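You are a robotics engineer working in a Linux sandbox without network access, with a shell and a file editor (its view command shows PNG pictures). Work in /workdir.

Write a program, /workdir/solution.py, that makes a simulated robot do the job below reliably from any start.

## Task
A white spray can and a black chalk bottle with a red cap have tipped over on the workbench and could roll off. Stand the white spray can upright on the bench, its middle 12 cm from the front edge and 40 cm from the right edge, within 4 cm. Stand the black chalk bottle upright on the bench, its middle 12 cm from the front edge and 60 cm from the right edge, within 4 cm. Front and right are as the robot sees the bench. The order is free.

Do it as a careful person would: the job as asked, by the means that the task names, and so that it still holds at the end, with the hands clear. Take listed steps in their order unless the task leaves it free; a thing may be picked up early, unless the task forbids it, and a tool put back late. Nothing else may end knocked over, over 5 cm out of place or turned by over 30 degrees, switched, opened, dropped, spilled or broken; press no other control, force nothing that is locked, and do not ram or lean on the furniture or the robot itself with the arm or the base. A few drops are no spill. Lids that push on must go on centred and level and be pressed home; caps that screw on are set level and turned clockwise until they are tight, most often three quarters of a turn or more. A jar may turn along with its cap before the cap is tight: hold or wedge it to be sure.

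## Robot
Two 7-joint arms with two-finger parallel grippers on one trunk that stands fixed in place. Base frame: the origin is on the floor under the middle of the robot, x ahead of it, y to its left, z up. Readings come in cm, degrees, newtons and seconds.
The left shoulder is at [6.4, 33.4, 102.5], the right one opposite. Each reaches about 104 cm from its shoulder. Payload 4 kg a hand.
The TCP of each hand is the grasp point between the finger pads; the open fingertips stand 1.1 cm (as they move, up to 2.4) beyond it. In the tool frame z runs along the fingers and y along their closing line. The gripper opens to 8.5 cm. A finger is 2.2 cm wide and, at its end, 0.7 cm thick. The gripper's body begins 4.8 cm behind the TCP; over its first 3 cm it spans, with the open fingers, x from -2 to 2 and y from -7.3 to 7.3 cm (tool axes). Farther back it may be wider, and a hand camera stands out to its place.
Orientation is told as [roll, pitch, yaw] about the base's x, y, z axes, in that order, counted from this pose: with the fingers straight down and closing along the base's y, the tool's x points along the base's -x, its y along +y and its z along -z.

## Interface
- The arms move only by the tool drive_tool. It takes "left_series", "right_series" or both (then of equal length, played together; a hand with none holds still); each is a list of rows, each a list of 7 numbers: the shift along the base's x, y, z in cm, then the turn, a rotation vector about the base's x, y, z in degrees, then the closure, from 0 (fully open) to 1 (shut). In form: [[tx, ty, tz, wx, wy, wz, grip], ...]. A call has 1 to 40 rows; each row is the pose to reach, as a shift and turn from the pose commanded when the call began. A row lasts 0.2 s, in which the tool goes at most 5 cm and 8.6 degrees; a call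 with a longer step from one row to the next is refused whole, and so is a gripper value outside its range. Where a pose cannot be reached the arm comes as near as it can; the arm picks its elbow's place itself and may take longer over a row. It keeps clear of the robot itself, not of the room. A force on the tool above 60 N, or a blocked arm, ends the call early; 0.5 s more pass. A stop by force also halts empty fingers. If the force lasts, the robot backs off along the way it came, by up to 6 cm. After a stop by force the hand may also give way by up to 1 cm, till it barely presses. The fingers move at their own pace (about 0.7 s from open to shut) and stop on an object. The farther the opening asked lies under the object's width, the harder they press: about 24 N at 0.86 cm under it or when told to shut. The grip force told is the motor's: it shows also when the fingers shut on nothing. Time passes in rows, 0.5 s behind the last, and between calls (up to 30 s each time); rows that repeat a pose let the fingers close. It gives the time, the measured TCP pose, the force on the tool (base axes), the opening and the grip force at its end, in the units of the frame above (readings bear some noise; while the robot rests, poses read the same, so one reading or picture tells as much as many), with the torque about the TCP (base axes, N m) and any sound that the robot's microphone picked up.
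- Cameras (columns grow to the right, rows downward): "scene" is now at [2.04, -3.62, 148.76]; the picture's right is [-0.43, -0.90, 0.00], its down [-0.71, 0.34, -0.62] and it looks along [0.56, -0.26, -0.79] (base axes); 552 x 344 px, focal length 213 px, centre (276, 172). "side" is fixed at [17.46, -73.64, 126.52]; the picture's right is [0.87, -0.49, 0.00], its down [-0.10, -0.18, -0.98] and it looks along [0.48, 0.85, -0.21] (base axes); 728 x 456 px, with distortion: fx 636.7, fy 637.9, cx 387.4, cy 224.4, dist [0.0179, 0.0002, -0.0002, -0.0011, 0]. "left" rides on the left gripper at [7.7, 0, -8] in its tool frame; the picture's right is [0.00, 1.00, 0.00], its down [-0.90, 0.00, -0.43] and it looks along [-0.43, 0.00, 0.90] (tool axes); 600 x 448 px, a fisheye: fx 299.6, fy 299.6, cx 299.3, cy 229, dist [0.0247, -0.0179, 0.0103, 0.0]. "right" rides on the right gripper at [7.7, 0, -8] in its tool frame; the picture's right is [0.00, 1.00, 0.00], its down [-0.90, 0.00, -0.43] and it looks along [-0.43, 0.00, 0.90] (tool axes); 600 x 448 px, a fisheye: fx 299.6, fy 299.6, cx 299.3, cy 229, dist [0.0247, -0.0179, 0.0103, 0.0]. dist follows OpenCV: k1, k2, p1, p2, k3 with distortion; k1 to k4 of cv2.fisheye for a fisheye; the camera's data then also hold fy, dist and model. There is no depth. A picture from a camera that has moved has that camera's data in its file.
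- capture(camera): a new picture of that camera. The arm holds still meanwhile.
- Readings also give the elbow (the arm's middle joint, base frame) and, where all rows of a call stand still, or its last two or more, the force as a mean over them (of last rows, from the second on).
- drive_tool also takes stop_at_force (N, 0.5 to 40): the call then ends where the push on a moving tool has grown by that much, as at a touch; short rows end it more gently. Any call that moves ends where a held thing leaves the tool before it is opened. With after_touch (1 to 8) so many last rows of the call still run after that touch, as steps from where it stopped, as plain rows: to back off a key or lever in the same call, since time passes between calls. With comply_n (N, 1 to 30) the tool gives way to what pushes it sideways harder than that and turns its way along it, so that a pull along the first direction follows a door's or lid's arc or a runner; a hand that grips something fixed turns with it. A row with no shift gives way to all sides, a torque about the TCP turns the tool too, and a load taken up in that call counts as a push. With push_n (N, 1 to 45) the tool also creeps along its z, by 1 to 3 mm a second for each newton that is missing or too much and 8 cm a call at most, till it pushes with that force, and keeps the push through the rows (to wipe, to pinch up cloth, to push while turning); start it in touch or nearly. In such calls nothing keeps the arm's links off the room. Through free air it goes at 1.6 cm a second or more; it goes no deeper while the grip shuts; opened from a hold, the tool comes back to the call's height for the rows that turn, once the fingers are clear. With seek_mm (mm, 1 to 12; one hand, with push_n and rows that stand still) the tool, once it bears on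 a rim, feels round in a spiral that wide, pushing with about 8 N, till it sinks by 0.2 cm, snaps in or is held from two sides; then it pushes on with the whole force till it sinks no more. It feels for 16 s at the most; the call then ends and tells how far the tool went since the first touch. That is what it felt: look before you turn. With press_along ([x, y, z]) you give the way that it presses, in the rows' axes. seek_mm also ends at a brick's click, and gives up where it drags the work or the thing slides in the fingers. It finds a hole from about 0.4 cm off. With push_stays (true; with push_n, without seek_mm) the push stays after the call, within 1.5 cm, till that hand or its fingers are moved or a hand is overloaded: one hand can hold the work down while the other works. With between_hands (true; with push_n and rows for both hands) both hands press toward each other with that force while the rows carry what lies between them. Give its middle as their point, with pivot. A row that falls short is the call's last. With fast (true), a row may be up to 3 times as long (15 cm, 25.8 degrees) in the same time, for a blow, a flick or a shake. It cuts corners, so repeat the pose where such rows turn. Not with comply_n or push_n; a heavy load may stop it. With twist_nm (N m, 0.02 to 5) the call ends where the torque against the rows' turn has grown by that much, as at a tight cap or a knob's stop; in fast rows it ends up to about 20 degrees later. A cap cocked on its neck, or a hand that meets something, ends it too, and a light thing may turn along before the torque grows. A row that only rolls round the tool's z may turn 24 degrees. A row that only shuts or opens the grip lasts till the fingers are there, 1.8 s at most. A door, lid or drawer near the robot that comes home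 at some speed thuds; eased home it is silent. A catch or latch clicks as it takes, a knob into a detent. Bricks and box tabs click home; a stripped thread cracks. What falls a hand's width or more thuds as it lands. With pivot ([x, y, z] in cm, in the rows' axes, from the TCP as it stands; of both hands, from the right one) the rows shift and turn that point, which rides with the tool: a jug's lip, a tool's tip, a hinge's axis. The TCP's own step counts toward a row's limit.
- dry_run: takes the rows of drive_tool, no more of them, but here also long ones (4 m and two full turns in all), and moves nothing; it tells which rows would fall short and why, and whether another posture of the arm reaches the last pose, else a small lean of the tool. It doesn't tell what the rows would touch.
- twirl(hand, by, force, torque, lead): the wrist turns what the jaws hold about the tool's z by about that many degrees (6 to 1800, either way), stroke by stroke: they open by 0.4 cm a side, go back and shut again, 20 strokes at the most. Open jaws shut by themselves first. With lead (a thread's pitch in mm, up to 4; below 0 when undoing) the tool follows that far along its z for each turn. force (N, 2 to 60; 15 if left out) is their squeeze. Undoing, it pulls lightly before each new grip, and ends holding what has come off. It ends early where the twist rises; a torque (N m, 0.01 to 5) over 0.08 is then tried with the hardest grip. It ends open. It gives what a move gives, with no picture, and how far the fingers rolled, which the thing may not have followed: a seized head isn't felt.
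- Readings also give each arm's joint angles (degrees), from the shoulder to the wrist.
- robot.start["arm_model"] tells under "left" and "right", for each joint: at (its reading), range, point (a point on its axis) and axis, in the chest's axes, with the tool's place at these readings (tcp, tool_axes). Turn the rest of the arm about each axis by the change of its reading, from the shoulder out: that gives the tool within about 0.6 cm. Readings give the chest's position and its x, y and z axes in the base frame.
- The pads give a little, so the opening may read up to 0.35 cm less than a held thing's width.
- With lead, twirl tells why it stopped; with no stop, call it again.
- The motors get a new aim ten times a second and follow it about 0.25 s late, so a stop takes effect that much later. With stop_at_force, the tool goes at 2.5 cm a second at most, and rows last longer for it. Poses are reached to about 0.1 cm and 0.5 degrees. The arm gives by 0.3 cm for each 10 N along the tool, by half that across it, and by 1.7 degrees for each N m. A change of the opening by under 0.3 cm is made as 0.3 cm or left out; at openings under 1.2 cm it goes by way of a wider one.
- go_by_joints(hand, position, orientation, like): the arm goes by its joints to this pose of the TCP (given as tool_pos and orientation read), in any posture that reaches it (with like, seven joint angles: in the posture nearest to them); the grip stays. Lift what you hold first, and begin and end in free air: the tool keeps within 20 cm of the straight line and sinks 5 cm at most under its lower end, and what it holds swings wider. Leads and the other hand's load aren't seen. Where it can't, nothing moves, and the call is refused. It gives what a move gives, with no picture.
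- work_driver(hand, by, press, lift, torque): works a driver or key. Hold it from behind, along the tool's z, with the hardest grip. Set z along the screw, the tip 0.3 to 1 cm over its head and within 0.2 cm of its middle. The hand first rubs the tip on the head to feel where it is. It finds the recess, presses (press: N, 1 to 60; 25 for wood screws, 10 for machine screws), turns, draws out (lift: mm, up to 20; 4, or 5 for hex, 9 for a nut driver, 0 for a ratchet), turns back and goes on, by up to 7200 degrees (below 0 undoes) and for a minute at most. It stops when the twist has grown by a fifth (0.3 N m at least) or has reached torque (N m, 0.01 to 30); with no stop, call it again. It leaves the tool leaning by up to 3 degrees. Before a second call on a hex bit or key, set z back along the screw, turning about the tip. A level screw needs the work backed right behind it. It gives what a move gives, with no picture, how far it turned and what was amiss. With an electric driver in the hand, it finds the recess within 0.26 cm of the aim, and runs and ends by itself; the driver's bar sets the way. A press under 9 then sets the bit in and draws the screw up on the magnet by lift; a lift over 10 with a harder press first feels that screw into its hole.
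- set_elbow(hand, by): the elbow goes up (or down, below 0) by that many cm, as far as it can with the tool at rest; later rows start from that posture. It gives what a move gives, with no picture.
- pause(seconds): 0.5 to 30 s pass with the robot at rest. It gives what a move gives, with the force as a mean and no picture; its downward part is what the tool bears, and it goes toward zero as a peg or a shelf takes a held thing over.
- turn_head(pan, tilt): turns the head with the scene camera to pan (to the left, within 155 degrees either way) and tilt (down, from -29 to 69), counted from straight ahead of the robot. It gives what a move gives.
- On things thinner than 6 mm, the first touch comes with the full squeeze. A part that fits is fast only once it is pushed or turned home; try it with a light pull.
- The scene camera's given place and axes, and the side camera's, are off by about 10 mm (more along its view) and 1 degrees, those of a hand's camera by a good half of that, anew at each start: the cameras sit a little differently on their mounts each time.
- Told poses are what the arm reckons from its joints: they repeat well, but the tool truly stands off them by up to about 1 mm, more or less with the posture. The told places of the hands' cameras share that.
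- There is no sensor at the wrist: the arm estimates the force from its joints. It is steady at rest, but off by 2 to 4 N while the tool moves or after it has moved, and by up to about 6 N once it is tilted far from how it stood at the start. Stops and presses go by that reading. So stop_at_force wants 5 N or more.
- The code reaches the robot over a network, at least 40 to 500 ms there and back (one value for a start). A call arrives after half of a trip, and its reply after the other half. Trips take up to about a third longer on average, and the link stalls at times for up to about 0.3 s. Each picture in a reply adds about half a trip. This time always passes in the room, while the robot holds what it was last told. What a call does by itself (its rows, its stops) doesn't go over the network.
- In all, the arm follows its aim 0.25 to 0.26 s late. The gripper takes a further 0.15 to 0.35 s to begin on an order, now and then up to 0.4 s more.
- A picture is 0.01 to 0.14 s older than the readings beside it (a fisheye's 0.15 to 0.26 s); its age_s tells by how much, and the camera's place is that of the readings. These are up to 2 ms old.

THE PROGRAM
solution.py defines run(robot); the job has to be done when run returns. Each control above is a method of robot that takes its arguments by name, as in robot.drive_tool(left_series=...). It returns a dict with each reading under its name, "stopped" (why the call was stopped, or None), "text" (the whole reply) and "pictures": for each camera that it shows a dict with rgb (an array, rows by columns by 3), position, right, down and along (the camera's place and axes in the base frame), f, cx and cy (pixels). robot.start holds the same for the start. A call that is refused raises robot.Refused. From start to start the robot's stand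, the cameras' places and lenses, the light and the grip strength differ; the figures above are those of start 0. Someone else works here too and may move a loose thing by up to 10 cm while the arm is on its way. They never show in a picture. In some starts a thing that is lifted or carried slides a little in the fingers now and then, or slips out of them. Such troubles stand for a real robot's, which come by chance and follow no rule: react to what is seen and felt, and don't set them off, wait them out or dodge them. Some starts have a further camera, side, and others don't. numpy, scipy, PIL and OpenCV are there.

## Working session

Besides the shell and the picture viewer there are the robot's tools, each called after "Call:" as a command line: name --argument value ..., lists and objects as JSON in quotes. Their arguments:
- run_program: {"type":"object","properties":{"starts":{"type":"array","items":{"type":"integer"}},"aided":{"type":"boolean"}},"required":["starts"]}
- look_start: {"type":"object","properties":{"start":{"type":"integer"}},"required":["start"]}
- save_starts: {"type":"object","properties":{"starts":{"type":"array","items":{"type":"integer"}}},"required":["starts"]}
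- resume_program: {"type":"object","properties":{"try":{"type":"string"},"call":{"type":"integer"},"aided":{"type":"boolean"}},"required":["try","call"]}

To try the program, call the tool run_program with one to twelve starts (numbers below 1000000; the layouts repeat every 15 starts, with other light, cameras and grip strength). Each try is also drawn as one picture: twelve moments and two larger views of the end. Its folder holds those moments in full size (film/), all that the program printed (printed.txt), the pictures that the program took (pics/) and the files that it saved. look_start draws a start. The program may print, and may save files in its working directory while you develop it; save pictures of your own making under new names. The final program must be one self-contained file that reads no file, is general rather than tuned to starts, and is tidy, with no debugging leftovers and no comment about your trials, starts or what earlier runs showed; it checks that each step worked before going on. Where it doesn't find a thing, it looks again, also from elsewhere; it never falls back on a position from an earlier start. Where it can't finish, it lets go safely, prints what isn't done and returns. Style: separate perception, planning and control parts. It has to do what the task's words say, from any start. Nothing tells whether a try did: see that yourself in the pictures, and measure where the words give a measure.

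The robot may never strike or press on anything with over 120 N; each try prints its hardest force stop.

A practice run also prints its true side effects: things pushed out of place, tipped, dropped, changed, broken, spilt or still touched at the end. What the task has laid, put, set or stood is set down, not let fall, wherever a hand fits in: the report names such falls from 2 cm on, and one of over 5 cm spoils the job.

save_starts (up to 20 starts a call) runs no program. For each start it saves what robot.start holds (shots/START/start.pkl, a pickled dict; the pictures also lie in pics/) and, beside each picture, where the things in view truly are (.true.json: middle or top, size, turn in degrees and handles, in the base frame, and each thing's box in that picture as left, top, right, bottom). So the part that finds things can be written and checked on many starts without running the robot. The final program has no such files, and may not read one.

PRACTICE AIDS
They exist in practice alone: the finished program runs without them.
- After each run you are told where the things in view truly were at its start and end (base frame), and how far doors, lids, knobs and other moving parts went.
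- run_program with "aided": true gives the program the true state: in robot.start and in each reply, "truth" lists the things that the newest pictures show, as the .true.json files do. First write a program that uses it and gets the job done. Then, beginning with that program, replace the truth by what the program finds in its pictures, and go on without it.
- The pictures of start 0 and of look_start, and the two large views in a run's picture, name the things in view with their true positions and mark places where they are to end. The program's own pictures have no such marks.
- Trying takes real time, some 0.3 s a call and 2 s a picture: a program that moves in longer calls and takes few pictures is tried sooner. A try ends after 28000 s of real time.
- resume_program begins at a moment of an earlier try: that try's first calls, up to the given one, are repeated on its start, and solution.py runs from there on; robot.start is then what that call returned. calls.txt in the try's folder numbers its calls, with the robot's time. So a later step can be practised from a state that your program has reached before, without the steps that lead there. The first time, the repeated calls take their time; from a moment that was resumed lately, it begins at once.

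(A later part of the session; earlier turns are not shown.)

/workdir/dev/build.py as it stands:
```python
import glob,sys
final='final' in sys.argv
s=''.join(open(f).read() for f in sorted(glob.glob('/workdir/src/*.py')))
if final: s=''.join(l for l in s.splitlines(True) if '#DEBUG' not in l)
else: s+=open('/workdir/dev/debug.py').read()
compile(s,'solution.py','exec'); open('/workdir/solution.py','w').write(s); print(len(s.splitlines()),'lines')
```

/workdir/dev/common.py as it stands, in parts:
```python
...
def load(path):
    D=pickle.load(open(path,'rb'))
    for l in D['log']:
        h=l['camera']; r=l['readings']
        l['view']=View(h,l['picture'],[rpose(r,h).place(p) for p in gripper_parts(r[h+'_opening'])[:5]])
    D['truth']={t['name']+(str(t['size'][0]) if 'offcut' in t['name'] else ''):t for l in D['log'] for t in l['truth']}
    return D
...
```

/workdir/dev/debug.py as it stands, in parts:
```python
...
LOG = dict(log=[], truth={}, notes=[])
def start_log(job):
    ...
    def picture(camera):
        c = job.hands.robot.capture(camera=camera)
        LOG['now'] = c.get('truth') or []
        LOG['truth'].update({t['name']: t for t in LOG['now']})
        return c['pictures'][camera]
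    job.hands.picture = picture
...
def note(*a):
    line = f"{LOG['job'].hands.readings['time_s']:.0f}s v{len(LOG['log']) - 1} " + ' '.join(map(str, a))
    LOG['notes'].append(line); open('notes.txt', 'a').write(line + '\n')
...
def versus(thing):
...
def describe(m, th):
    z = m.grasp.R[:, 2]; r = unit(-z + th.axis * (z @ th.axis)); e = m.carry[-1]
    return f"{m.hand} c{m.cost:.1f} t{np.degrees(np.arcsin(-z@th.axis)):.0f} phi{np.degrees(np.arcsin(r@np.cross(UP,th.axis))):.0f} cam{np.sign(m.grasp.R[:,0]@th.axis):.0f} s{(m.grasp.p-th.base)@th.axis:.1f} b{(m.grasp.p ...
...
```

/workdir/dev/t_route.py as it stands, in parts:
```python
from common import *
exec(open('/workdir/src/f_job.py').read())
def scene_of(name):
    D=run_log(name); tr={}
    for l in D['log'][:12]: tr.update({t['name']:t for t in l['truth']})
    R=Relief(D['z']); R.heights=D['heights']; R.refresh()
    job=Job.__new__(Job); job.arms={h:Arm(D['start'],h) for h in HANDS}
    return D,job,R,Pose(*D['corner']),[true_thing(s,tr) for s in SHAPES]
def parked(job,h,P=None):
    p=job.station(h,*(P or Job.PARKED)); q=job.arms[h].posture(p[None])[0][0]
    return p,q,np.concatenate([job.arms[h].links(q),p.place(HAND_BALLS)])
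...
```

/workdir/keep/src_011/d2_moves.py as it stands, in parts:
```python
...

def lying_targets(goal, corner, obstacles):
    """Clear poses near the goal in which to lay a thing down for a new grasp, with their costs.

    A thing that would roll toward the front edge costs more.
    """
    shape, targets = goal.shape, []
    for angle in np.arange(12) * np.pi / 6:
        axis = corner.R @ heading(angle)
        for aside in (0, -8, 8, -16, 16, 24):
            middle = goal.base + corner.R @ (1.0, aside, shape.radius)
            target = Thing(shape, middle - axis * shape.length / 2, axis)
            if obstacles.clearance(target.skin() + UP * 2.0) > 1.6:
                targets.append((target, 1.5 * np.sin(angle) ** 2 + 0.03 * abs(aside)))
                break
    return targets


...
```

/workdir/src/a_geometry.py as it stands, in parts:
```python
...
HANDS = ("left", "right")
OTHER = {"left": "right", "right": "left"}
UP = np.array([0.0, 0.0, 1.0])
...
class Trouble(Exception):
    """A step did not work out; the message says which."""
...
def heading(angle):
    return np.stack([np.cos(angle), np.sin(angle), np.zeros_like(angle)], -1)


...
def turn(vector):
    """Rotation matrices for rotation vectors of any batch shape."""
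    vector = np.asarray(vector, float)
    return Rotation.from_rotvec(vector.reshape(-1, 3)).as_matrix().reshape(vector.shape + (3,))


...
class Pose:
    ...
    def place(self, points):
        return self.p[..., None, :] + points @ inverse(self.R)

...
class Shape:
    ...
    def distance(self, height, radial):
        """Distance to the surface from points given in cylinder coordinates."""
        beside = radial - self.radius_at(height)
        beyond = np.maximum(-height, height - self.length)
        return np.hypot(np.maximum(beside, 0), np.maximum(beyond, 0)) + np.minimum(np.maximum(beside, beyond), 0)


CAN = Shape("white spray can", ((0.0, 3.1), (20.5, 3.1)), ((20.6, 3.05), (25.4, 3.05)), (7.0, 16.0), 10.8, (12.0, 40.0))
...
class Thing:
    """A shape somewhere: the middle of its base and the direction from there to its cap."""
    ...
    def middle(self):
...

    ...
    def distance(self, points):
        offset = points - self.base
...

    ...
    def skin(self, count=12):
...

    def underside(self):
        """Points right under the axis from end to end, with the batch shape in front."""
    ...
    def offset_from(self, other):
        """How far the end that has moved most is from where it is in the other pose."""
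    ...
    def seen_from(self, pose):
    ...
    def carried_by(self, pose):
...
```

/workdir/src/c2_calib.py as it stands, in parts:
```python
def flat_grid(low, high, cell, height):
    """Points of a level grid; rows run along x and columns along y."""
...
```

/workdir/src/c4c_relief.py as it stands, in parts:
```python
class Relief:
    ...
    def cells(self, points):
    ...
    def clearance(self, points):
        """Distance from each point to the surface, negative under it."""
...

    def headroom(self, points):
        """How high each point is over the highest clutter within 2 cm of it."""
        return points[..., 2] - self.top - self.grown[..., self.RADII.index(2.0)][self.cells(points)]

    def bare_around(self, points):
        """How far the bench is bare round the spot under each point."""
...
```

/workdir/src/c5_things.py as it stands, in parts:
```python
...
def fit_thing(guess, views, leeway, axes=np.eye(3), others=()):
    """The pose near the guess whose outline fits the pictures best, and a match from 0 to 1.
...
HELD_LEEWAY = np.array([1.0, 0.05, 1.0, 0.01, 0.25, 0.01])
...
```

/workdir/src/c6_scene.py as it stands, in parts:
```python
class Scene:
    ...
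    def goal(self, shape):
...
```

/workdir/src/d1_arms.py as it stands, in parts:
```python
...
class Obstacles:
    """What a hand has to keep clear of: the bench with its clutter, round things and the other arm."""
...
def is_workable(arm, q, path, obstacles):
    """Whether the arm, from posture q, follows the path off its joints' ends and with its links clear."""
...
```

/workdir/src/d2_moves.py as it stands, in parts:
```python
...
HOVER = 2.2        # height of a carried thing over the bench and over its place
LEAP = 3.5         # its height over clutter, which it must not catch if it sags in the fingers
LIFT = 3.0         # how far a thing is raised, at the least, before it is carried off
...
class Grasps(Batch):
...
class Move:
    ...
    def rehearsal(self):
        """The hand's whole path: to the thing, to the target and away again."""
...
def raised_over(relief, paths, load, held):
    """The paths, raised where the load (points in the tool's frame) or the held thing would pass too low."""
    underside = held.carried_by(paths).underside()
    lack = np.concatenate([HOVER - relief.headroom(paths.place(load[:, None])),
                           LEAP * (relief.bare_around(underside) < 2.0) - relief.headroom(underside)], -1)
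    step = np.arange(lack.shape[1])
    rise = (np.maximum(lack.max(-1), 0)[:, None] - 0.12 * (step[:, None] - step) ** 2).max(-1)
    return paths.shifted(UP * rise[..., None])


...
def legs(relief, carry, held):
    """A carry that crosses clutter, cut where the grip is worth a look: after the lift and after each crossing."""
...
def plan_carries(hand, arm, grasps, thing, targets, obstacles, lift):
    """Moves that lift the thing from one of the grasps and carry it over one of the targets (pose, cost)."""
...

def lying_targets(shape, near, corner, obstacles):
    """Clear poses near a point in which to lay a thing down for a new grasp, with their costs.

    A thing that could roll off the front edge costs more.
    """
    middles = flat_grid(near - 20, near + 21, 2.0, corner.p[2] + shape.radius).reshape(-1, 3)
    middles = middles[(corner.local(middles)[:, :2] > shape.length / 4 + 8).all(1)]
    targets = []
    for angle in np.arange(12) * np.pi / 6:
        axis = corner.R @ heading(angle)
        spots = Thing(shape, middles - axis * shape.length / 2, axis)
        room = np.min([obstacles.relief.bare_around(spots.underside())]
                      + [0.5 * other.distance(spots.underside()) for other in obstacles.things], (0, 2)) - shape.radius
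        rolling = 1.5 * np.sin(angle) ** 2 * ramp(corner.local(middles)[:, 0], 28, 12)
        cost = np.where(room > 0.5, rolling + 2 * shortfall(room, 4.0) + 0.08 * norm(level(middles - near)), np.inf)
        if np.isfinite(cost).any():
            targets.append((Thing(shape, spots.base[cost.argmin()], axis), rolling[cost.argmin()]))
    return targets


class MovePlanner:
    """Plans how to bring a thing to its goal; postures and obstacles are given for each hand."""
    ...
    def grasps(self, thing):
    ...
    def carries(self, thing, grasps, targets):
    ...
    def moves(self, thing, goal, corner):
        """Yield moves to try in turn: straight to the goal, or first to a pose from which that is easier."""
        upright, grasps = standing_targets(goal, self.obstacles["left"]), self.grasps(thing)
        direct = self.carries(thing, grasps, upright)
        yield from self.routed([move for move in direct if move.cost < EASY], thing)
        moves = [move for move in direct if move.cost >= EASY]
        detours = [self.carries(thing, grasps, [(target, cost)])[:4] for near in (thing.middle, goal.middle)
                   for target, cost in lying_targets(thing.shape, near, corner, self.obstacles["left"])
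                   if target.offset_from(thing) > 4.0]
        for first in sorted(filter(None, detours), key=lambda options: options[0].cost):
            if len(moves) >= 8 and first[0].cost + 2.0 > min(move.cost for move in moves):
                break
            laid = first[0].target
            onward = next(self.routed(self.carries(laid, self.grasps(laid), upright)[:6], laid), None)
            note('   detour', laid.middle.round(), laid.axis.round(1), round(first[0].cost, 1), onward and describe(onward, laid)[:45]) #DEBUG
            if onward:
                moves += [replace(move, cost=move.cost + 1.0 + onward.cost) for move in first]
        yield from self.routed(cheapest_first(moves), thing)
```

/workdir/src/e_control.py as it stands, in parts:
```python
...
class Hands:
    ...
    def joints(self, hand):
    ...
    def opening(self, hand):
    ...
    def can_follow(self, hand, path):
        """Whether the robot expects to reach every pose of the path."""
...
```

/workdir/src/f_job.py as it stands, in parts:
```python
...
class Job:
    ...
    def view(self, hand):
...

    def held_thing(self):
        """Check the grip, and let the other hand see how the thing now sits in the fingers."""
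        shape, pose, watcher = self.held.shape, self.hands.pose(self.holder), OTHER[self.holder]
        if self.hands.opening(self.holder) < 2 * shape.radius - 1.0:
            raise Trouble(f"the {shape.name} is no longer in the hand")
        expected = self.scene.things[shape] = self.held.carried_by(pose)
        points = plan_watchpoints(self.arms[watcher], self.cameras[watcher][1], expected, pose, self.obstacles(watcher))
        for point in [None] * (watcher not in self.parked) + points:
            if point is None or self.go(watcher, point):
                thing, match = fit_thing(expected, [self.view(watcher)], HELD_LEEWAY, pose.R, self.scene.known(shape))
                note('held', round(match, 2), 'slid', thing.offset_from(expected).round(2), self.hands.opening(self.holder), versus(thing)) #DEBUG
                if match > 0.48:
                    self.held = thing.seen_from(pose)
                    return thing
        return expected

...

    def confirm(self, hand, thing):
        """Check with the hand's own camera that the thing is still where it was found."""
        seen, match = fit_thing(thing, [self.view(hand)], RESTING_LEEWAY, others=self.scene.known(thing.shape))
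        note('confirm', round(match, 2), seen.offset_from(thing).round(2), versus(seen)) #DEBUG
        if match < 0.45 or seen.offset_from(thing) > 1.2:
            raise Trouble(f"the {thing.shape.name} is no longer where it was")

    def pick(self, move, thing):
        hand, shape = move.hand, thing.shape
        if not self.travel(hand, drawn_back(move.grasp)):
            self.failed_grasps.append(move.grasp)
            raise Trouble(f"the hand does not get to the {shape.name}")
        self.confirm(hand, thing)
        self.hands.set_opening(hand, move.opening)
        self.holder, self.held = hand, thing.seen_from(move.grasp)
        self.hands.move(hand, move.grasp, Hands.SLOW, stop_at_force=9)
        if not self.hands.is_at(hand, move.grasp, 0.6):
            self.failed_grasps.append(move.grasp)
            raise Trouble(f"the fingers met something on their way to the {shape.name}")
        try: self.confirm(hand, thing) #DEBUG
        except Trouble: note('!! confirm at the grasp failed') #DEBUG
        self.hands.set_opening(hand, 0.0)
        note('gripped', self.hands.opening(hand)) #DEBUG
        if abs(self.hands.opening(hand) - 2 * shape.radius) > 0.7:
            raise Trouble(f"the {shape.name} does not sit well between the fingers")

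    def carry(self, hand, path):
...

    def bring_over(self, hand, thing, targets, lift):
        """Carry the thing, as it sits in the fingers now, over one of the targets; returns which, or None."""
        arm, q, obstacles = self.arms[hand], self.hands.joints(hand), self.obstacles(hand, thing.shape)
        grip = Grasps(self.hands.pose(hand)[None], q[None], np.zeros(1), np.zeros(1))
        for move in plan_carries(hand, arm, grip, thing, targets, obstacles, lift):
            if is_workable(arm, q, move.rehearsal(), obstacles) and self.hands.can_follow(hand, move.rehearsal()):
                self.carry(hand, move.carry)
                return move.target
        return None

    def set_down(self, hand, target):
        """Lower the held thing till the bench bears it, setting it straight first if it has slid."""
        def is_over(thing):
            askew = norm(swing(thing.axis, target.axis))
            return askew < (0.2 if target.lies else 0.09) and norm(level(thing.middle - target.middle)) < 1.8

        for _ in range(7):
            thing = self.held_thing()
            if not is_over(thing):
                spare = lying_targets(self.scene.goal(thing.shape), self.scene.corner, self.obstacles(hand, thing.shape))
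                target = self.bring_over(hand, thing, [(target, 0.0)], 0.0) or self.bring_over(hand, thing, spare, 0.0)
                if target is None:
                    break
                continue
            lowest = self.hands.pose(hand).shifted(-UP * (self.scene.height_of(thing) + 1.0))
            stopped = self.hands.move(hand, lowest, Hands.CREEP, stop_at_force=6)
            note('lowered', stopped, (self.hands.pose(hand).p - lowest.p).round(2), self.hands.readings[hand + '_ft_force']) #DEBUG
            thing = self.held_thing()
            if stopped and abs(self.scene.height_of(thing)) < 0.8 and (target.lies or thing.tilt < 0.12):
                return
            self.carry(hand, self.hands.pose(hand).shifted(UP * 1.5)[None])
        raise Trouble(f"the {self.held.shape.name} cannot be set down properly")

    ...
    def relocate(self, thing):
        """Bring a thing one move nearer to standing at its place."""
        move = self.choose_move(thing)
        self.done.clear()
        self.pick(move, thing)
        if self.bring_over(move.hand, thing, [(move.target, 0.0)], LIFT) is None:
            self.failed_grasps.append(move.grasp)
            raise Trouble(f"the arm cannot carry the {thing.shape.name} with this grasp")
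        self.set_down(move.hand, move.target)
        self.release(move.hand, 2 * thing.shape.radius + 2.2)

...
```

View /workdir/dev/m1.png

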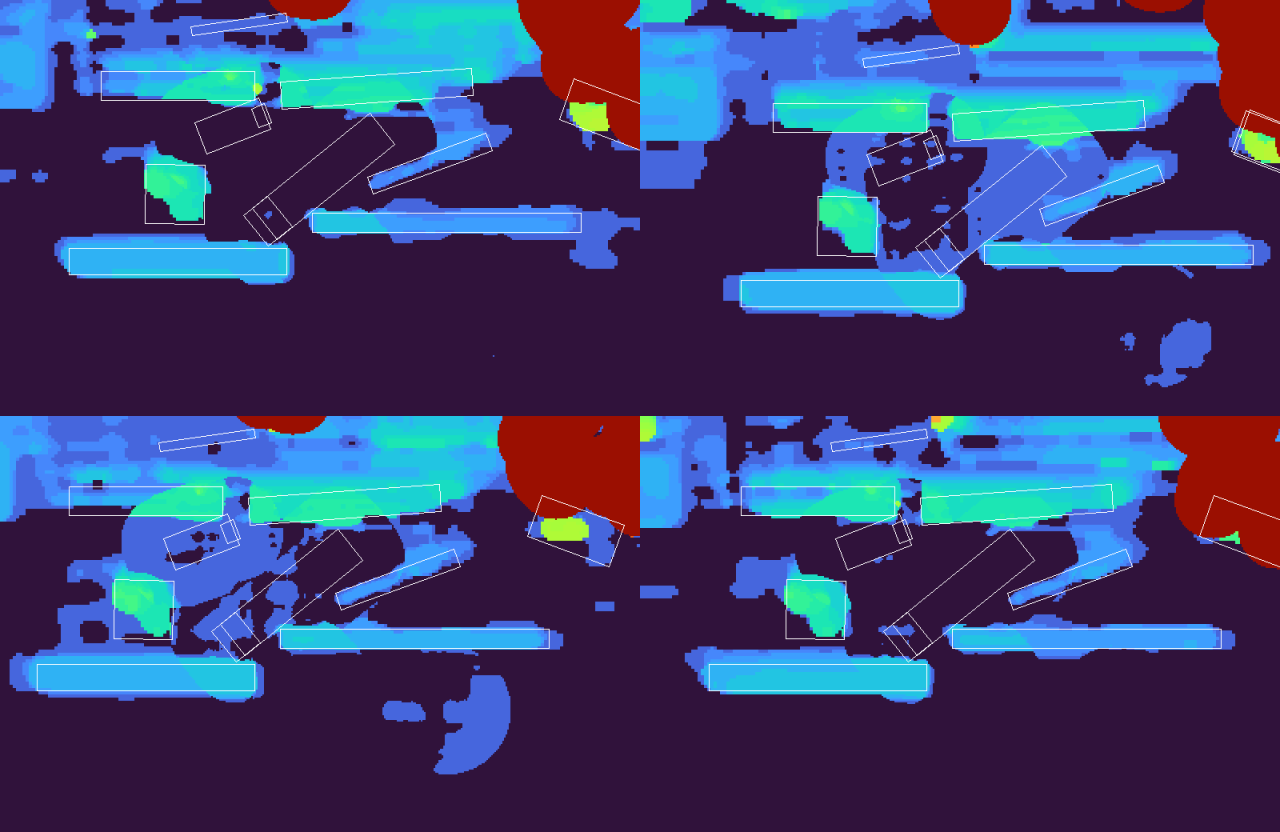

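```bash
cd /workdir && python - <<'E'
def sub(f,a,b,n=1):
    s=open(f).read(); assert s.count(a)>=1,(f,a); open(f,'w').write(s.replace(a,b,n))
f='src/c4c_relief.py'
sub(f,'''    def headroom(self, points):
        """How high each point is over the highest clutter within 2 cm of it."""
        return points[..., 2] - self.top - self.grown[..., self.RADII.index(2.0)][self.cells(points)]''','''    def headroom(self, points, radius):
        """How high each point is over the highest clutter within a radius (one of RADII)."""
        return points[..., 2] - self.top - self.grown[..., self.RADII.index(radius)][self.cells(points)]''')
f='src/d2_moves.py'
sub(f,"LEAP = 3.5 ","LEAP = 3.3 ")
sub(f,"HOVER - relief.headroom(paths.place(load[:, None])),","HOVER - relief.headroom(paths.place(load[:, None]), 2.0),")
sub(f,"LEAP * (relief.bare_around(underside) < 2.0) - relief.headroom(underside)]","LEAP * (relief.bare_around(underside) < 1.0) - relief.headroom(underside, 1.0)]")
sub(f,'''        detours = [self.carries(thing, grasps, [(target, cost)])[:4] for near in (thing.middle, goal.middle)
                   for target, cost in lying_targets(thing.shape, near, corner, self.obstacles["left"])
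                   if target.offset_from(thing) > 4.0]
''','''        detours = [self.carries(thing, grasps, [(target, cost)])[:4]
                   for target, cost in lying_targets(goal, corner, self.obstacles["left"])
                   if target.offset_from(thing) > 4.0]
''')
sub(f,'''def lying_targets(shape, near, corner, obstacles):
    """Clear poses near a point in which''','''def lying_targets(goal, corner, obstacles):
    """Clear poses near the goal in which''')
sub(f,'''    middles = flat_grid(near - 20, near + 21, 2.0, corner.p[2] + shape.radius).reshape(-1, 3)
''','''    shape, near = goal.shape, goal.base
    middles = flat_grid(near - 24, near + 25, 2.0, near[2] + shape.radius).reshape(-1, 3)
''')
f='src/f_job.py'
s=open(f).read()
a=s.index('    def bring_over'); b=s.index('    def set_down')
s=s[:a]+'''    def find_carry(self, hand, targets, lift):
        """The best way over one of the targets for the thing as it sits in the fingers now; or None."""
        arm, pose, q = self.arms[hand], self.hands.pose(hand), self.hands.joints(hand)
        grip, obstacles = Grasps(pose[None], q[None], np.zeros(1), np.zeros(1)), self.obstacles(hand, self.held.shape)
        for move in plan_carries(hand, arm, grip, self.held.carried_by(pose), targets, obstacles, lift):
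            if is_workable(arm, q, move.rehearsal(), obstacles) and self.hands.can_follow(hand, move.rehearsal()):
                return move
        return None

    def bring_over(self, hand, targets, lift=0.0):
        """Carry the thing over one of the targets, by a new way if it sags in the fingers; returns which, or None."""
        for _ in range(5):
            move = self.find_carry(hand, targets, lift)
            if move is None:
                break
            *first_legs, last_leg = legs(self.relief, move.carry, self.held)
            for leg in first_legs:
                self.carry(hand, leg)
                if self.has_sagged(hand):
                    break
            else:
                self.carry(hand, last_leg)
                return move.target
            lift = 0.0
        return None

'''+s[b:]
s=s.replace("self.bring_over(hand, thing, [(target, 0.0)], 0.0) or self.bring_over(hand, thing, spare, 0.0)","self.bring_over(hand, [(target, 0.0)]) or self.bring_over(hand, spare)")
s=s.replace("self.bring_over(move.hand, thing, [(move.target, 0.0)], LIFT)","self.bring_over(move.hand, [(move.target, 0.0)], LIFT)")
s=s.replace('''    def held_thing(self):
        """Check the grip, and let the other hand see how the thing now sits in the fingers."""
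        shape, pose, watcher = self.held.shape, self.hands.pose(self.holder), OTHER[self.holder]
        if self.hands.opening(self.holder) < 2 * shape.radius - 1.0:
            raise Trouble(f"the {shape.name} is no longer in the hand")
''','''    def has_sagged(self, hand):
        """Whether the hand's own camera shows what it holds hanging lower than it did; if so, keep that pose."""
        pose = self.hands.pose(hand)
        expected = self.held.carried_by(pose)
        thing, match = fit_thing(expected, [self.view(hand)], HELD_LEEWAY, pose.R)
        sag = (expected.underside() - thing.underside())[:, 2].max()
        note('own', round(match, 2), 'sag', sag.round(2), versus(thing)) #DEBUG
        if match < 0.5 or sag < 1.0:
            return False
        self.held = thing.seen_from(pose)
        return True

    def held_thing(self):
        """Check the grip, and let the other hand see how the thing now sits in the fingers."""
        shape, pose, watcher = self.held.shape, self.hands.pose(self.holder), OTHER[self.holder]
        self.check_grip()
''')
s=s.replace('''    def has_sagged(self, hand):''','''    def check_grip(self):
        if self.hands.opening(self.holder) < 2 * self.held.shape.radius - 1.0:
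            raise Trouble(f"the {self.held.shape.name} is no longer in the hand")

    def has_sagged(self, hand):''').replace('''        thing, match = fit_thing(expected, [self.view(hand)], HELD_LEEWAY, pose.R)
''','''        thing, match = fit_thing(expected, [self.view(hand)], HELD_LEEWAY, pose.R)
        self.check_grip()
''')
open(f,'w').write(s)
E
cd dev; time python t_moves.py 011_start10 011_start3 | sed -E 's/ +/ /g; s/\[ /[/g; s/ \]/]/g' | grep -vE "^ (x|head|tilt) "; grep -n "def picture" -A3 ../src/e_control.py; python - <<'E'
import pickle
D=pickle.load(open('/workdir/runs/011_start9/log.pkl','rb'))
print(D['log'][20]['picture'].keys())
E
grep -n capture ../runs/011_start9/calls.txt | head -3; sed -n 60,66p ../runs/011_start9/calls.txt | cut -c1-150
```

```text
011_start10
white spray can 2 2.8 s
 right c3.8 t0 phi21 cam1 s11.5 b0.7 o8.4 endz[0.21 0.98 -0.] tgt[59. -25. 101.][0. 0. 1.] risk [51.] rows 24.0 legs [2, 9, 16]
 low [0.1 5.2 5.3 5.4 5.2 4.9 3.9 3. 2.5 2.3 2.1 2.2 2.6 3.3] 
 right c3.9 t8 phi21 cam1 s9.2 b0.7 o8.4 endz[0.21 0.97 -0.13] tgt[59. -25. 101.][0. 0. 1.] risk [53.] rows 24.0 legs [2, 9, 16]
black chalk bottle 2 30.2 s
 left c11.2 t-7 phi-21 cam1 s3.4 b1.1 o7.3 endz[0.21 0.03 -0.98] tgt[59. -7. 91.][0.5 0.9 0.] risk [52.] rows 22.0 legs [2, 12, 13]
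 low [0. 4.7 4.2 4.3 5.3 5.3 5.3 4.8 3.2 2.6 2.5 2.4 2.3 2.2] 
 left c11.2 t-7 phi-21 cam1 s2.8 b1.1 o7.3 endz[0.21 0.03 -0.98] tgt[59. -7. 91.][0.5 0.9 0.] risk [59.] rows 22.0 legs [2, 12, 13]
black chalk bottle 2 3.9 s
 left c0.8 t45 phi0 cam-1 s4.6 b0.3 o7.3 endz[0.5 0.5 -0.71] tgt[59. -5. 94.][0. 0. 1.] risk [4.] rows 14.0 legs [27]
 low [0. 3. 2.7 2.4 2.2 2.1 2.1 2.1 2.1 2.1 2.2 2.2 2.2 2.3] 
 left c0.8 t45 phi0 cam-1 s4.6 b0.3 o7.3 endz[0.61 0.35 -0.71] tgt[59. -5. 94.][0. 0. 1.] risk [4.] rows 15.0 legs [27]
011_start3
white spray can 2 3.4 s
 right c2.1 t22 phi7 cam1 s9.3 b0.3 o8.4 endz[0.21 0.9 -0.38] tgt[54. -30. 101.][0. 0. 1.] risk [38.] rows 24.0 legs [2, 9, 16]
 low [0.1 5.9 5.4 5.4 5.4 5. 4.5 3.3 2.9 2.7 2.6 2.6 2.9 3.2] 
 right c2.2 t15 phi7 cam-1 s11.5 b-0.1 o8.4 endz[0.22 0.94 -0.26] tgt[54. -30. 101.][0. 0. 1.] risk [35.] rows 24.0 legs [2, 9, 16]
black chalk bottle 2 31.4 s
 left c6.2 t-15 phi-21 cam1 s3.4 b1.1 o7.3 endz[-0.14 -0.28 -0.95] tgt[54. -10. 90.][-0.9 -0.5 0.] risk [40.] rows 21.0 legs [2, 11, 14]
 low [0.1 4.7 4.1 4.4 5.3 5.3 5.2 4.2 2.5 2.4 2.4 2.4 2.3 2.2] 
 left c6.2 t-15 phi-21 cam-1 s3.4 b1.1 o7.3 endz[-0.14 -0.28 -0.95] tgt[54. -10. 90.][-0.9 -0.5 0.] risk [40.] rows 21.0 legs [2, 11, 14]
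black chalk bottle 2 6.4 s
 left c0.8 t45 phi0 cam-1 s4.6 b0.3 o7.3 endz[0.19 -0.68 -0.71] tgt[54. -10. 94.][0. 0. 1.] risk [5.] rows 19.0 legs [27]
 low [0. 3. 2.7 2.4 2.2 2.2 2.2 2.2 2.2 2.2 2.2 2.2 2.2 2.3] 
 left c0.8 t45 phi0 cam-1 s4.6 b0.3 o7.3 endz[0.36 -0.61 -0.71] tgt[54. -10. 94.][0. 0. 1.] risk [6.] rows 20.0 legs [27]
91:    def picture(self, camera):
92-        return self.robot.capture(camera=camera)["pictures"][camera]
93-
dict_keys(['position', 'right', 'down', 'along', 'f', 'cx', 'cy', 'fy', 'dist', 'model', 'age_s', 'rgb'])
4:4 18.5 s capture
6:6 21.2 s capture
8:8 24.7 s capture
60 160.4 s drive_tool
61 160.6 s capture
62 162.2 s drive_tool
63 167.0 s drive_tool
64 167.2 s capture
65 169.5 s drive_tool
66 170.2 s dry_run
real	1m20.052s
user	1m10.459s
sys	0m9.566s
```

```bash
cd /workdir && python - <<'E'
def sub(f,a,b,n=1):
    s=open(f).read(); assert s.count(a)>=1,(f,a); open(f,'w').write(s.replace(a,b,n))
f='src/f_job.py'
sub(f,"def confirm(self, hand, thing):","def confirm(self, hand, thing, least_match):")
sub(f,"if match < 0.45 or seen.offset_from(thing) > 1.2:","if match < least_match or seen.offset_from(thing) > 1.3:")
sub(f,"        self.confirm(hand, thing)\n","        self.confirm(hand, thing, 0.45)\n")
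sub(f,'''        try: self.confirm(hand, thing) #DEBUG
        except Trouble: note('!! confirm at the grasp failed') #DEBUG
''','''        self.confirm(hand, thing, 0.25)
''')
sub('dev/debug.py',"        LOG['now'] = c.get('truth') or []\n","        LOG['now'] = c.get('truth') or []\n        if not LOG['log']: note('keys', list(c))\n")
sub('src/d2_moves.py',"            note('   detour'","            0 and note('   detour'")
E
python dev/build.py
```

```text
1755 lines
```

Call:
run_program --starts '[9,12,13,14]' --aided true

```text
start 9: the program ran to its end; ended at 478 s after 177 calls; force stops 0; side effects: none; picture: runs/012_start9/film.png
truly, at the start (base frame, cm): fly spray can middle [77.3, 4.3, 91.1], turned 39.0 degrees; assembly bench top [92.0, 40.0, 88.0], turned 90.0 degrees; chalk bottle middle [85.2, 18.5, 90.5], turned -159.0 degrees; floor offcut middle [64.0, 27.0, 88.9], turned 90.0 degrees; fly spray cap middle [70.3, 13.0, 91.1], turned 39.0 degrees; waste elbow middle [74.5, 27.5, 90.3], turned 89.0 degrees
truly, at the end (base frame, cm): fly spray can middle [59.1, -19.4, 99.8], turned 108.0 degrees; assembly bench top [92.0, 40.0, 88.0], turned 90.0 degrees; chalk bottle middle [59.2, -0.7, 93.3], turned 132.0 degrees; fly spray cap middle [59.1, -19.4, 110.9], turned 108.0 degrees
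truly, parts that move: dowel slides from 0 (shut) to 14 (open) mm: 0 at the start, 0 to 0 on the way, 0 at the end; bench impact driver chuck turns from 0 (shut) to 360 (open) degrees: -0 at the start, -0 to -0 on the way, -0 at the end; bench drill chuck turns from 0 (shut) to 360 (open) degrees: -0 at the start, -0 to -0 on the way, -0 at the end; bench drill direction switch slides from -4 (shut) to 4 (open) mm: 4 at the start, 4 to 4 on the way, 4 at the end; bench drill trigger slides from 0 (shut) to 7 (open) mm: -0 at the start, -0 to -0 on the way, -0 at the end; second old screw head turns from 0 (shut) to 360 (open) degrees: -0 at the start, -0 to -0 on the way, -0 at the end; first old screw head turns from 0 (shut) to 360 (open) degrees: -0 at the start, -0 to -0 on the way, -0 at the end; cam lock turns from 0 (shut) to 180 (open) degrees: 0 at the start, 0 to 0 on the way, 0 at the end
Setback: the arm cannot carry the black chalk bottle with this grasp.

start 12: the program ran to its end; ended at 389 s after 148 calls; force stops 0; side effects: none; picture: runs/012_start12/film.png
truly, at the start (base frame, cm): fly spray can middle [77.3, -0.7, 91.1], turned 39.0 degrees; assembly bench top [92.0, 35.0, 88.0], turned 90.0 degrees; chalk bottle middle [85.2, 13.5, 90.5], turned -159.0 degrees; floor offcut middle [64.0, 22.0, 88.9], turned 90.0 degrees
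truly, at the end (base frame, cm): fly spray can middle [59.1, -24.6, 99.8], turned 89.0 degrees; assembly bench top [92.0, 35.0, 88.0], turned 90.0 degrees; chalk bottle middle [59.4, -5.5, 93.3], turned 112.0 degrees; fly spray cap middle [59.1, -24.6, 110.9], turned 89.0 degrees
truly, parts that move: dowel slides from 0 (shut) to 14 (open) mm: 0 at the start, 0 to 0 on the way, 0 at the end; bench impact driver chuck turns from 0 (shut) to 360 (open) degrees: -0 at the start, -0 to -0 on the way, -0 at the end; bench impact driver trigger slides from 0 (shut) to 7 (open) mm: -0 at the start, -0 to -0 on the way, -0 at the end; bench impact driver direction switch slides from -4 (shut) to 4 (open) mm: 4 at the start, 4 to 4 on the way, 4 at the end; bench drill chuck turns from 0 (shut) to 360 (open) degrees: -0 at the start, -0 to -0 on the way, -0 at the end; first old screw head turns from 0 (shut) to 360 (open) degrees: -0 at the start, -0 to -0 on the way, -0 at the end; bench drill direction switch slides from -4 (shut) to 4 (open) mm: 4 at the start, 4 to 4 on the way, 4 at the end; bench drill trigger slides from 0 (shut) to 7 (open) mm: -0 at the start, -0 to -0 on the way, -0 at the end

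start 13: the program ran to its end; ended at 423 s after 148 calls; force stops 0; side effects: none; picture: runs/012_start13/film.png
truly, at the start (base frame, cm): fly spray can middle [77.3, -0.7, 91.1], turned 39.0 degrees; assembly bench top [92.0, 35.0, 88.0], turned 90.0 degrees; chalk bottle middle [85.2, 13.5, 90.5], turned -159.0 degrees; floor offcut middle [64.0, 22.0, 88.9], turned 90.0 degrees; floor offcut middle [70.0, -20.0, 88.9], turned 90.0 degrees; fly spray cap middle [70.3, 8.0, 91.1], turned 39.0 degrees
truly, at the end (base frame, cm): fly spray can middle [59.1, -24.4, 99.8], turned 89.0 degrees; assembly bench top [92.0, 35.0, 88.0], turned 90.0 degrees; chalk bottle middle [59.5, -6.1, 93.3], turned 120.0 degrees; fly spray cap middle [59.1, -24.4, 110.9], turned 89.0 degrees
truly, parts that move: dowel slides from 0 (shut) to 14 (open) mm: 0 at the start, 0 to 0 on the way, 0 at the end; bench impact driver chuck turns from 0 (shut) to 360 (open) degrees: -0 at the start, -0 to -0 on the way, -0 at the end; bench impact driver trigger slides from 0 (shut) to 7 (open) mm: -0 at the start, -0 to -0 on the way, -0 at the end; bench impact driver direction switch slides from -4 (shut) to 4 (open) mm: 4 at the start, 4 to 4 on the way, 4 at the end; bench drill chuck turns from 0 (shut) to 360 (open) degrees: -0 at the start, -0 to -0 on the way, -0 at the end; bench drill direction switch slides from -4 (shut) to 4 (open) mm: 4 at the start, 4 to 4 on the way, 4 at the end; bench drill trigger slides from 0 (shut) to 7 (open) mm: -0 at the start, -0 to -0 on the way, -0 at the end; first old screw head turns from 0 (shut) to 360 (open) degrees: -0 at the start, -0 to -0 on the way, -0 at the end

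start 14: the program ran to its end; ended at 371 s after 148 calls; force stops 0; side effects: none; picture: runs/012_start14/film.png
truly, at the start (base frame, cm): fly spray can middle [77.3, -0.7, 91.1], turned 39.0 degrees; assembly bench top [92.0, 35.0, 88.0], turned 90.0 degrees; chalk bottle middle [85.2, 13.4, 90.5], turned -159.0 degrees; floor offcut middle [70.0, -20.0, 88.9], turned 90.0 degrees; floor offcut middle [64.0, 22.0, 88.9], turned 90.0 degrees
truly, at the end (base frame, cm): fly spray can middle [59.1, -24.6, 99.8], turned 89.0 degrees; assembly bench top [92.0, 35.0, 88.0], turned 90.0 degrees; chalk bottle middle [59.1, -5.6, 93.3], turned 118.0 degrees; fly spray cap middle [59.1, -24.6, 110.9], turned 89.0 degrees
truly, parts that move: dowel slides from 0 (shut) to 14 (open) mm: 0 at the start, 0 to 0 on the way, 0 at the end; bench impact driver chuck turns from 0 (shut) to 360 (open) degrees: -0 at the start, -0 to -0 on the way, -0 at the end; bench impact driver trigger slides from 0 (shut) to 7 (open) mm: -0 at the start, -0 to -0 on the way, -0 at the end; bench drill chuck turns from 0 (shut) to 360 (open) degrees: -0 at the start, -0 to -0 on the way, -0 at the end; first old screw head turns from 0 (shut) to 360 (open) degrees: -0 at the start, -0 to -0 on the way, -0 at the end; bench drill direction switch slides from -4 (shut) to 4 (open) mm: 4 at the start, 4 to 4 on the way, 4 at the end; bench drill trigger slides from 0 (shut) to 7 (open) mm: -0 at the start, -0 to -0 on the way, -0 at the end; second old screw head turns from 0 (shut) to 360 (open) degrees: -0 at the start, -0 to -0 on the way, -0 at the end
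```

```bash
cd /workdir && cat > dev/brief.sh <<'E'
#!/bin/bash
# usage: brief.sh runprefix [pattern]
for d in /workdir/runs/$1*; do echo "== $(basename $d)"; cut -c1-110 $d/printed.txt; grep -E "${2:-held|own|no route|not there|refused|!!|try}" $d/notes.txt | sed -E 's/ +/ /g; s/\[ /[/g; s/ \]/]/g; s/(can|bottle) \[[^]]*\] \[[^]]*\] err \[[^]]*\] [0-9.]+deg/\1/; s/stopped in row ([0-9]+) \([a-z]+ hand\): the held.*/OUT row \1/; s/stopped in row [0-9]+ \([a-z]+ hand\): the force on the tool changed by as much as was asked; [^[]*/touch /; s/endz.*tgt/tgt/' | cut -c1-${3:-130} | head -${4:-40}; done
E
chmod +x dev/brief.sh; dev/brief.sh 012_start9 "held|own|no route|not there|refused|!!|try|keys|dry|carried" 170; dev/brief.sh 012_start1
```

```text
== 012_start9
Setback: the arm cannot carry the black chalk bottle with this grasp.
18s v-1 keys ['stopped', 'text', 'taken', 'truth', 'pictures']
98s v14 try right c5.8 t15 phi21 cam1 s11.5 b1.1 o8.4 tgt[59. -20. 101.][0. 0. 1.]
98s v14 dry every row is in reach
116s v16 dry every row is in reach
118s v16 carried None True [26. 62. -33. 27. 45. 74. 84.]
118s v17 own 0.69 sag 0.57 can inhand [-0.5 -0.1 1.2] [0.8 -14.7]
122s v17 carried None True [9. 47. -35. 60. 39. 86. 65.]
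122s v18 own 0.87 sag 0.47 can inhand [-0.4 0. 1.3] [0.5 -15.2]
126s v18 carried None True [-47. 71. -69. 76. -14. 68. 100.]
131s v19 held 0.85 slid 0.34 6.01 can inhand [-0.4 0.2 1.3] [-1. -15.4]
135s v20 held 0.9 slid 0.15 6.01 can inhand [-0.4 0.1 1.3] [-1. -15.4]
196s v29 try left c9.0 t-15 phi-21 cam1 s3.4 b1.1 o7.3 tgt[59. 0. 90.][-0.9 -0.5 0.]
196s v29 dry every row is in reach
241s v31 dry every row is in reach
244s v31 carried None True [0. 56. -23. 42. 18. 60. 58.]
244s v32 own 0.9 sag 4.23 bottle inhand [0.2 -0. 2.1] [-0.2 48.5]
278s v37 try left c6.8 t-15 phi-14 cam1 s3.4 b1.1 o7.3 tgt[59. 0. 90.][-0.9 -0.5 0.]
278s v37 dry every row is in reach
321s v39 dry every row is in reach
323s v39 carried None True [3. 58. -14. 30. 8. 72. 56.]
323s v40 own 0.92 sag 0.44 bottle inhand [0.4 -0. 1.1] [-1. 15.]
326s v40 carried None True [5. 52. -16. 44. 5. 71. 49.]
326s v41 own 0.91 sag 0.5 bottle inhand [0.4 0.1 1.2] [-0.7 15.2]
329s v41 carried None True [11. 45. -23. 60. 5. 68. 49.]
329s v42 own 0.92 sag 0.54 bottle inhand [0.3 0. 1.1] [-0.6 14.9]
332s v42 carried None True [7. 56. -40. 49. 15. 81. 117.]
336s v43 held 0.9 slid 0.51 4.97 bottle inhand [0.5 -0. 1.1] [-0.5 15.2]
341s v44 held 0.9 slid 0.15 4.97 bottle inhand [0.5 -0. 1.1] [-0.5 15.1]
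379s v49 try left c0.8 t45 phi0 cam-1 s4.6 b0.3 o7.3 tgt[59. 0. 94.][0. 0. 1.]
379s v49 dry every row is in reach
399s v51 dry every row is in reach
405s v51 carried None True [-145. -41. -140. 93. -80. 67. -66.]
409s v52 held 0.64 slid 0.9 4.91 bottle inhand [0.2 -0.1 0.6] [0.8 -45.]
409s v52 dry every row is in reach
412s v52 carried None True [-149. -42. -143. 98. -90. 71. -55.]
412s v53 held 0.65 slid 0.31 4.91 bottle inhand [0.2 -0. 0.6] [0.8 -44.]
416s v54 held 0.63 slid 0.38 4.91 bottle inhand [0.1 -0. 0.6] [0.2 -42.3]
== 012_start12
98s v14 try right c3.9 t-0 phi21 cam1 s11.5 b0.7 o8.4 tgt[59. -25. 101.][0. 0. 1.]
117s v17 own 0.9 sag 0.47 can inhand [-0.7 0. 0.9] [-0.4 0.]
120s v18 own 0.92 sag 0.31 can inhand [-0.6 0. 1.] [-0.3 -0.3]
130s v19 held 0.9 slid 0.27 6.04 can inhand [-0.6 -0. 0.9] [-0.2 0.2]
135s v20 held 0.89 slid 0.11 6.04 can inhand [-0.7 0. 0.8] [-0.1 0.2]
194s v29 try left c9.2 t-15 phi-21 cam1 s2.8 b1.1 o7.3 tgt[59. -5. 91.][-0.9 -0.5 0.]
235s v32 own 0.9 sag 0.31 bottle inhand [0.9 -0. 1.6] [-0.5 15.2]
239s v33 own 0.93 sag 0.3 bottle inhand [1. -0. 1.6] [0.3 14.8]
246s v34 held 0.89 slid 0.29 4.98 bottle inhand [1.1 -0. 1.5] [0.4 15.1]
250s v35 held 0.88 slid 0.12 4.98 bottle inhand [1. -0. 1.5] [-0.6 15.1]
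289s v40 try left c0.8 t45 phi0 cam-1 s4.6 b0.3 o7.3 tgt[59. -5. 94.][0. 0. 1.]
321s v43 held 0.63 slid 0.73 4.98 bottle inhand [-0.2 0. 0.7] [0.2 -45.]
323s v44 held 0.63 slid 0.19 4.98 bottle inhand [-0.1 -0. 0.6] [0.1 -44.6]
328s v45 held 0.59 slid 0.28 4.98 bottle inhand [-0.1 0. 0.7] [0.1 -44.7]
== 012_start13
107s v14 try right c3.8 t0 phi21 cam1 s11.5 b0.7 o8.4 tgt[59. -25. 101.][0. 0. 1.]
128s v17 own 0.9 sag 0.39 can inhand [-0.6 0. 0.9] [-0.1 -0.1]
132s v18 own 0.92 sag 0.22 can inhand [-0.5 0.1 1.] [0.1 -0.3]
143s v19 held 0.89 slid 0.3 6.08 can inhand [-0.6 0. 0.9] [-0.2 0.]
148s v20 held 0.88 slid 0.03 6.04 can inhand [-0.6 0. 0.8] [-0. 0.]
214s v29 try left c8.8 t-15 phi-21 cam1 s4.0 b1.1 o7.3 tgt[59. -5. 91.][-0.9 -0.5 0.]
257s v32 own 0.92 sag 0.44 bottle inhand [-0.2 -0. 1.3] [-0. 15.]
261s v33 own 0.93 sag 0.36 bottle inhand [-0.2 -0.1 1.3] [0.3 15.1]
270s v34 held 0.91 slid 0.47 4.96 bottle inhand [-0.1 0.1 1.3] [-0.4 15.2]
274s v35 held 0.89 slid 0.08 4.96 bottle inhand [-0. -0. 1.3] [0.2 15.]
317s v40 try left c0.8 t45 phi-0 cam-1 s4.6 b0.3 o7.3 tgt[59. -5. 94.][0. 0. 1.]
350s v43 held 0.64 slid 0.97 4.96 bottle inhand [-0.1 0.1 0.7] [-1.1 -44.8]
353s v44 held 0.63 slid 0.53 4.96 bottle inhand [-0.1 -0. 0.6] [0.5 -44.8]
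357s v45 held 0.56 slid 0.28 4.96 bottle inhand [-0.1 0. 0.6] [0.9 -44.6]
== 012_start14
97s v14 try right c4.1 t8 phi21 cam1 s9.2 b0.7 o8.4 tgt[59. -25. 101.][0. 0. 1.]
115s v17 own 0.63 sag 0.5 can inhand [1.5 -0.1 0.7] [0.8 -7.4]
118s v18 own 0.65 sag 0.11 can inhand [1.7 -0. 0.7] [0.2 -7.6]
127s v19 held 0.89 slid 0.46 6.07 can inhand [1.6 0. 0.7] [-0.1 -7.5]
131s v20 held 0.92 slid 0.13 6.07 can inhand [1.7 0. 0.7] [-0.1 -7.5]
186s v29 try left c7.9 t-15 phi-21 cam1 s3.4 b1.1 o7.3 tgt[59. -5. 91.][-0.9 -0.5 0.]
225s v32 own 0.92 sag 0.42 bottle inhand [0.5 0. 1.6] [-0.5 15.]
229s v33 own 0.93 sag 0.61 bottle inhand [0.5 -0. 1.6] [0.4 14.8]
236s v34 held 0.9 slid 0.34 5.0 bottle inhand [0.6 0.1 1.6] [-0.8 15.2]
240s v35 held 0.88 slid 0.17 5.0 bottle inhand [0.6 0. 1.6] [-0.8 15.1]
278s v40 try left c0.8 t45 phi-0 cam-1 s4.6 b0.3 o7.3 tgt[59. -5. 94.][0. 0. 1.]
307s v43 held 0.54 slid 0.69 5.0 bottle inhand [-0. -0. 0.6] [1. -44.6]
309s v44 held 0.61 slid 0.24 5.0 bottle inhand [-0.1 0.1 0.6] [0.9 -45.2]
314s v45 held 0.6 slid 0.25 5.0 bottle inhand [-0. 0. 0.7] [0.8 -44.1]
```

```bash
cd /workdir/dev && cat > t_rand.py <<'E'
from t_route import *
name,which,seed,N=sys.argv[1],sys.argv[2],int(sys.argv[3]),int(sys.argv[4])
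D,job,R,corner,(can,bot)=scene_of(name); g=Thing(CAN,corner.p+corner.R@(*CAN.place,0.),UP)
rng=np.random.default_rng(seed); th0,oth=(can,bot) if which=='can' else (bot,g); k=0
mode=sys.argv[5] if len(sys.argv)>5 else 'near'
while k<N:
    if mode=='near': mid=th0.middle+heading(rng.uniform(0,7))*rng.uniform(3,10); ax=turn(UP*rng.uniform(-.6,.6))@th0.axis
    elif mode=='any': mid=np.r_[corner.p[0]+rng.uniform(5,36),corner.p[1]+rng.uniform(25,85),th0.middle[2]]; ax=heading(rng.uniform(0,7))
    else: mid=np.r_[corner.p[:2]+th0.shape.place+heading(rng.uniform(0,7))[:2]*rng.uniform(4,10),R.top+th0.shape.length/2]; ax=UP
    th=Thing(th0.shape,mid-ax*th0.shape.length/2,ax)
    if R.clearance(th.skin(24)+UP*0.9).min()<0.3 or oth.distance(th.skin()).min()<0.3: continue
    k+=1
    ob={h:Obstacles(R,[oth],parked(job,OTHER[h])[2]) for h in HANDS}; goal=Thing(th.shape,corner.p+corner.R@(*th.shape.place,0.),UP)
    t=time.time(); P=MovePlanner(job.arms,{h:parked(job,h)[1] for h in HANDS},ob,[]); m=next(P.moves(th,goal,corner),None)
    print(which,mid[:2].round(),round(np.degrees(np.arctan2(ax[1],ax[0]))),f'{time.time()-t:.0f}s',(re.sub(r' endz.*tgt\[.*\]\[',' [',describe(m,th)) if m else 'NONE '+str([len(x.cost) for x in P.grasps(th).values()])),flush=True)
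E
sed -i '1a import re' t_rand.py
export OMP_NUM_THREADS=1; (python t_rand.py 012_start9 can 1 14 > /tmp/a.txt 2>&1; python t_rand.py 012_start9 can 2 14 any >> /tmp/a.txt 2>&1) & (python t_rand.py 012_start9 bot 1 12 > /tmp/b.txt 2>&1; python t_rand.py 012_start9 bot 2 10 any >> /tmp/b.txt 2>&1); wait; cat /tmp/a.txt /tmp/b.txt | sed -E 's/ +/ /g; s/\[ /[/g; s/ \]/]/g'
```

```text
Still running in the background as job /tmp/bash_jobs.1000/f2b05e392632 (pid 4569).
```

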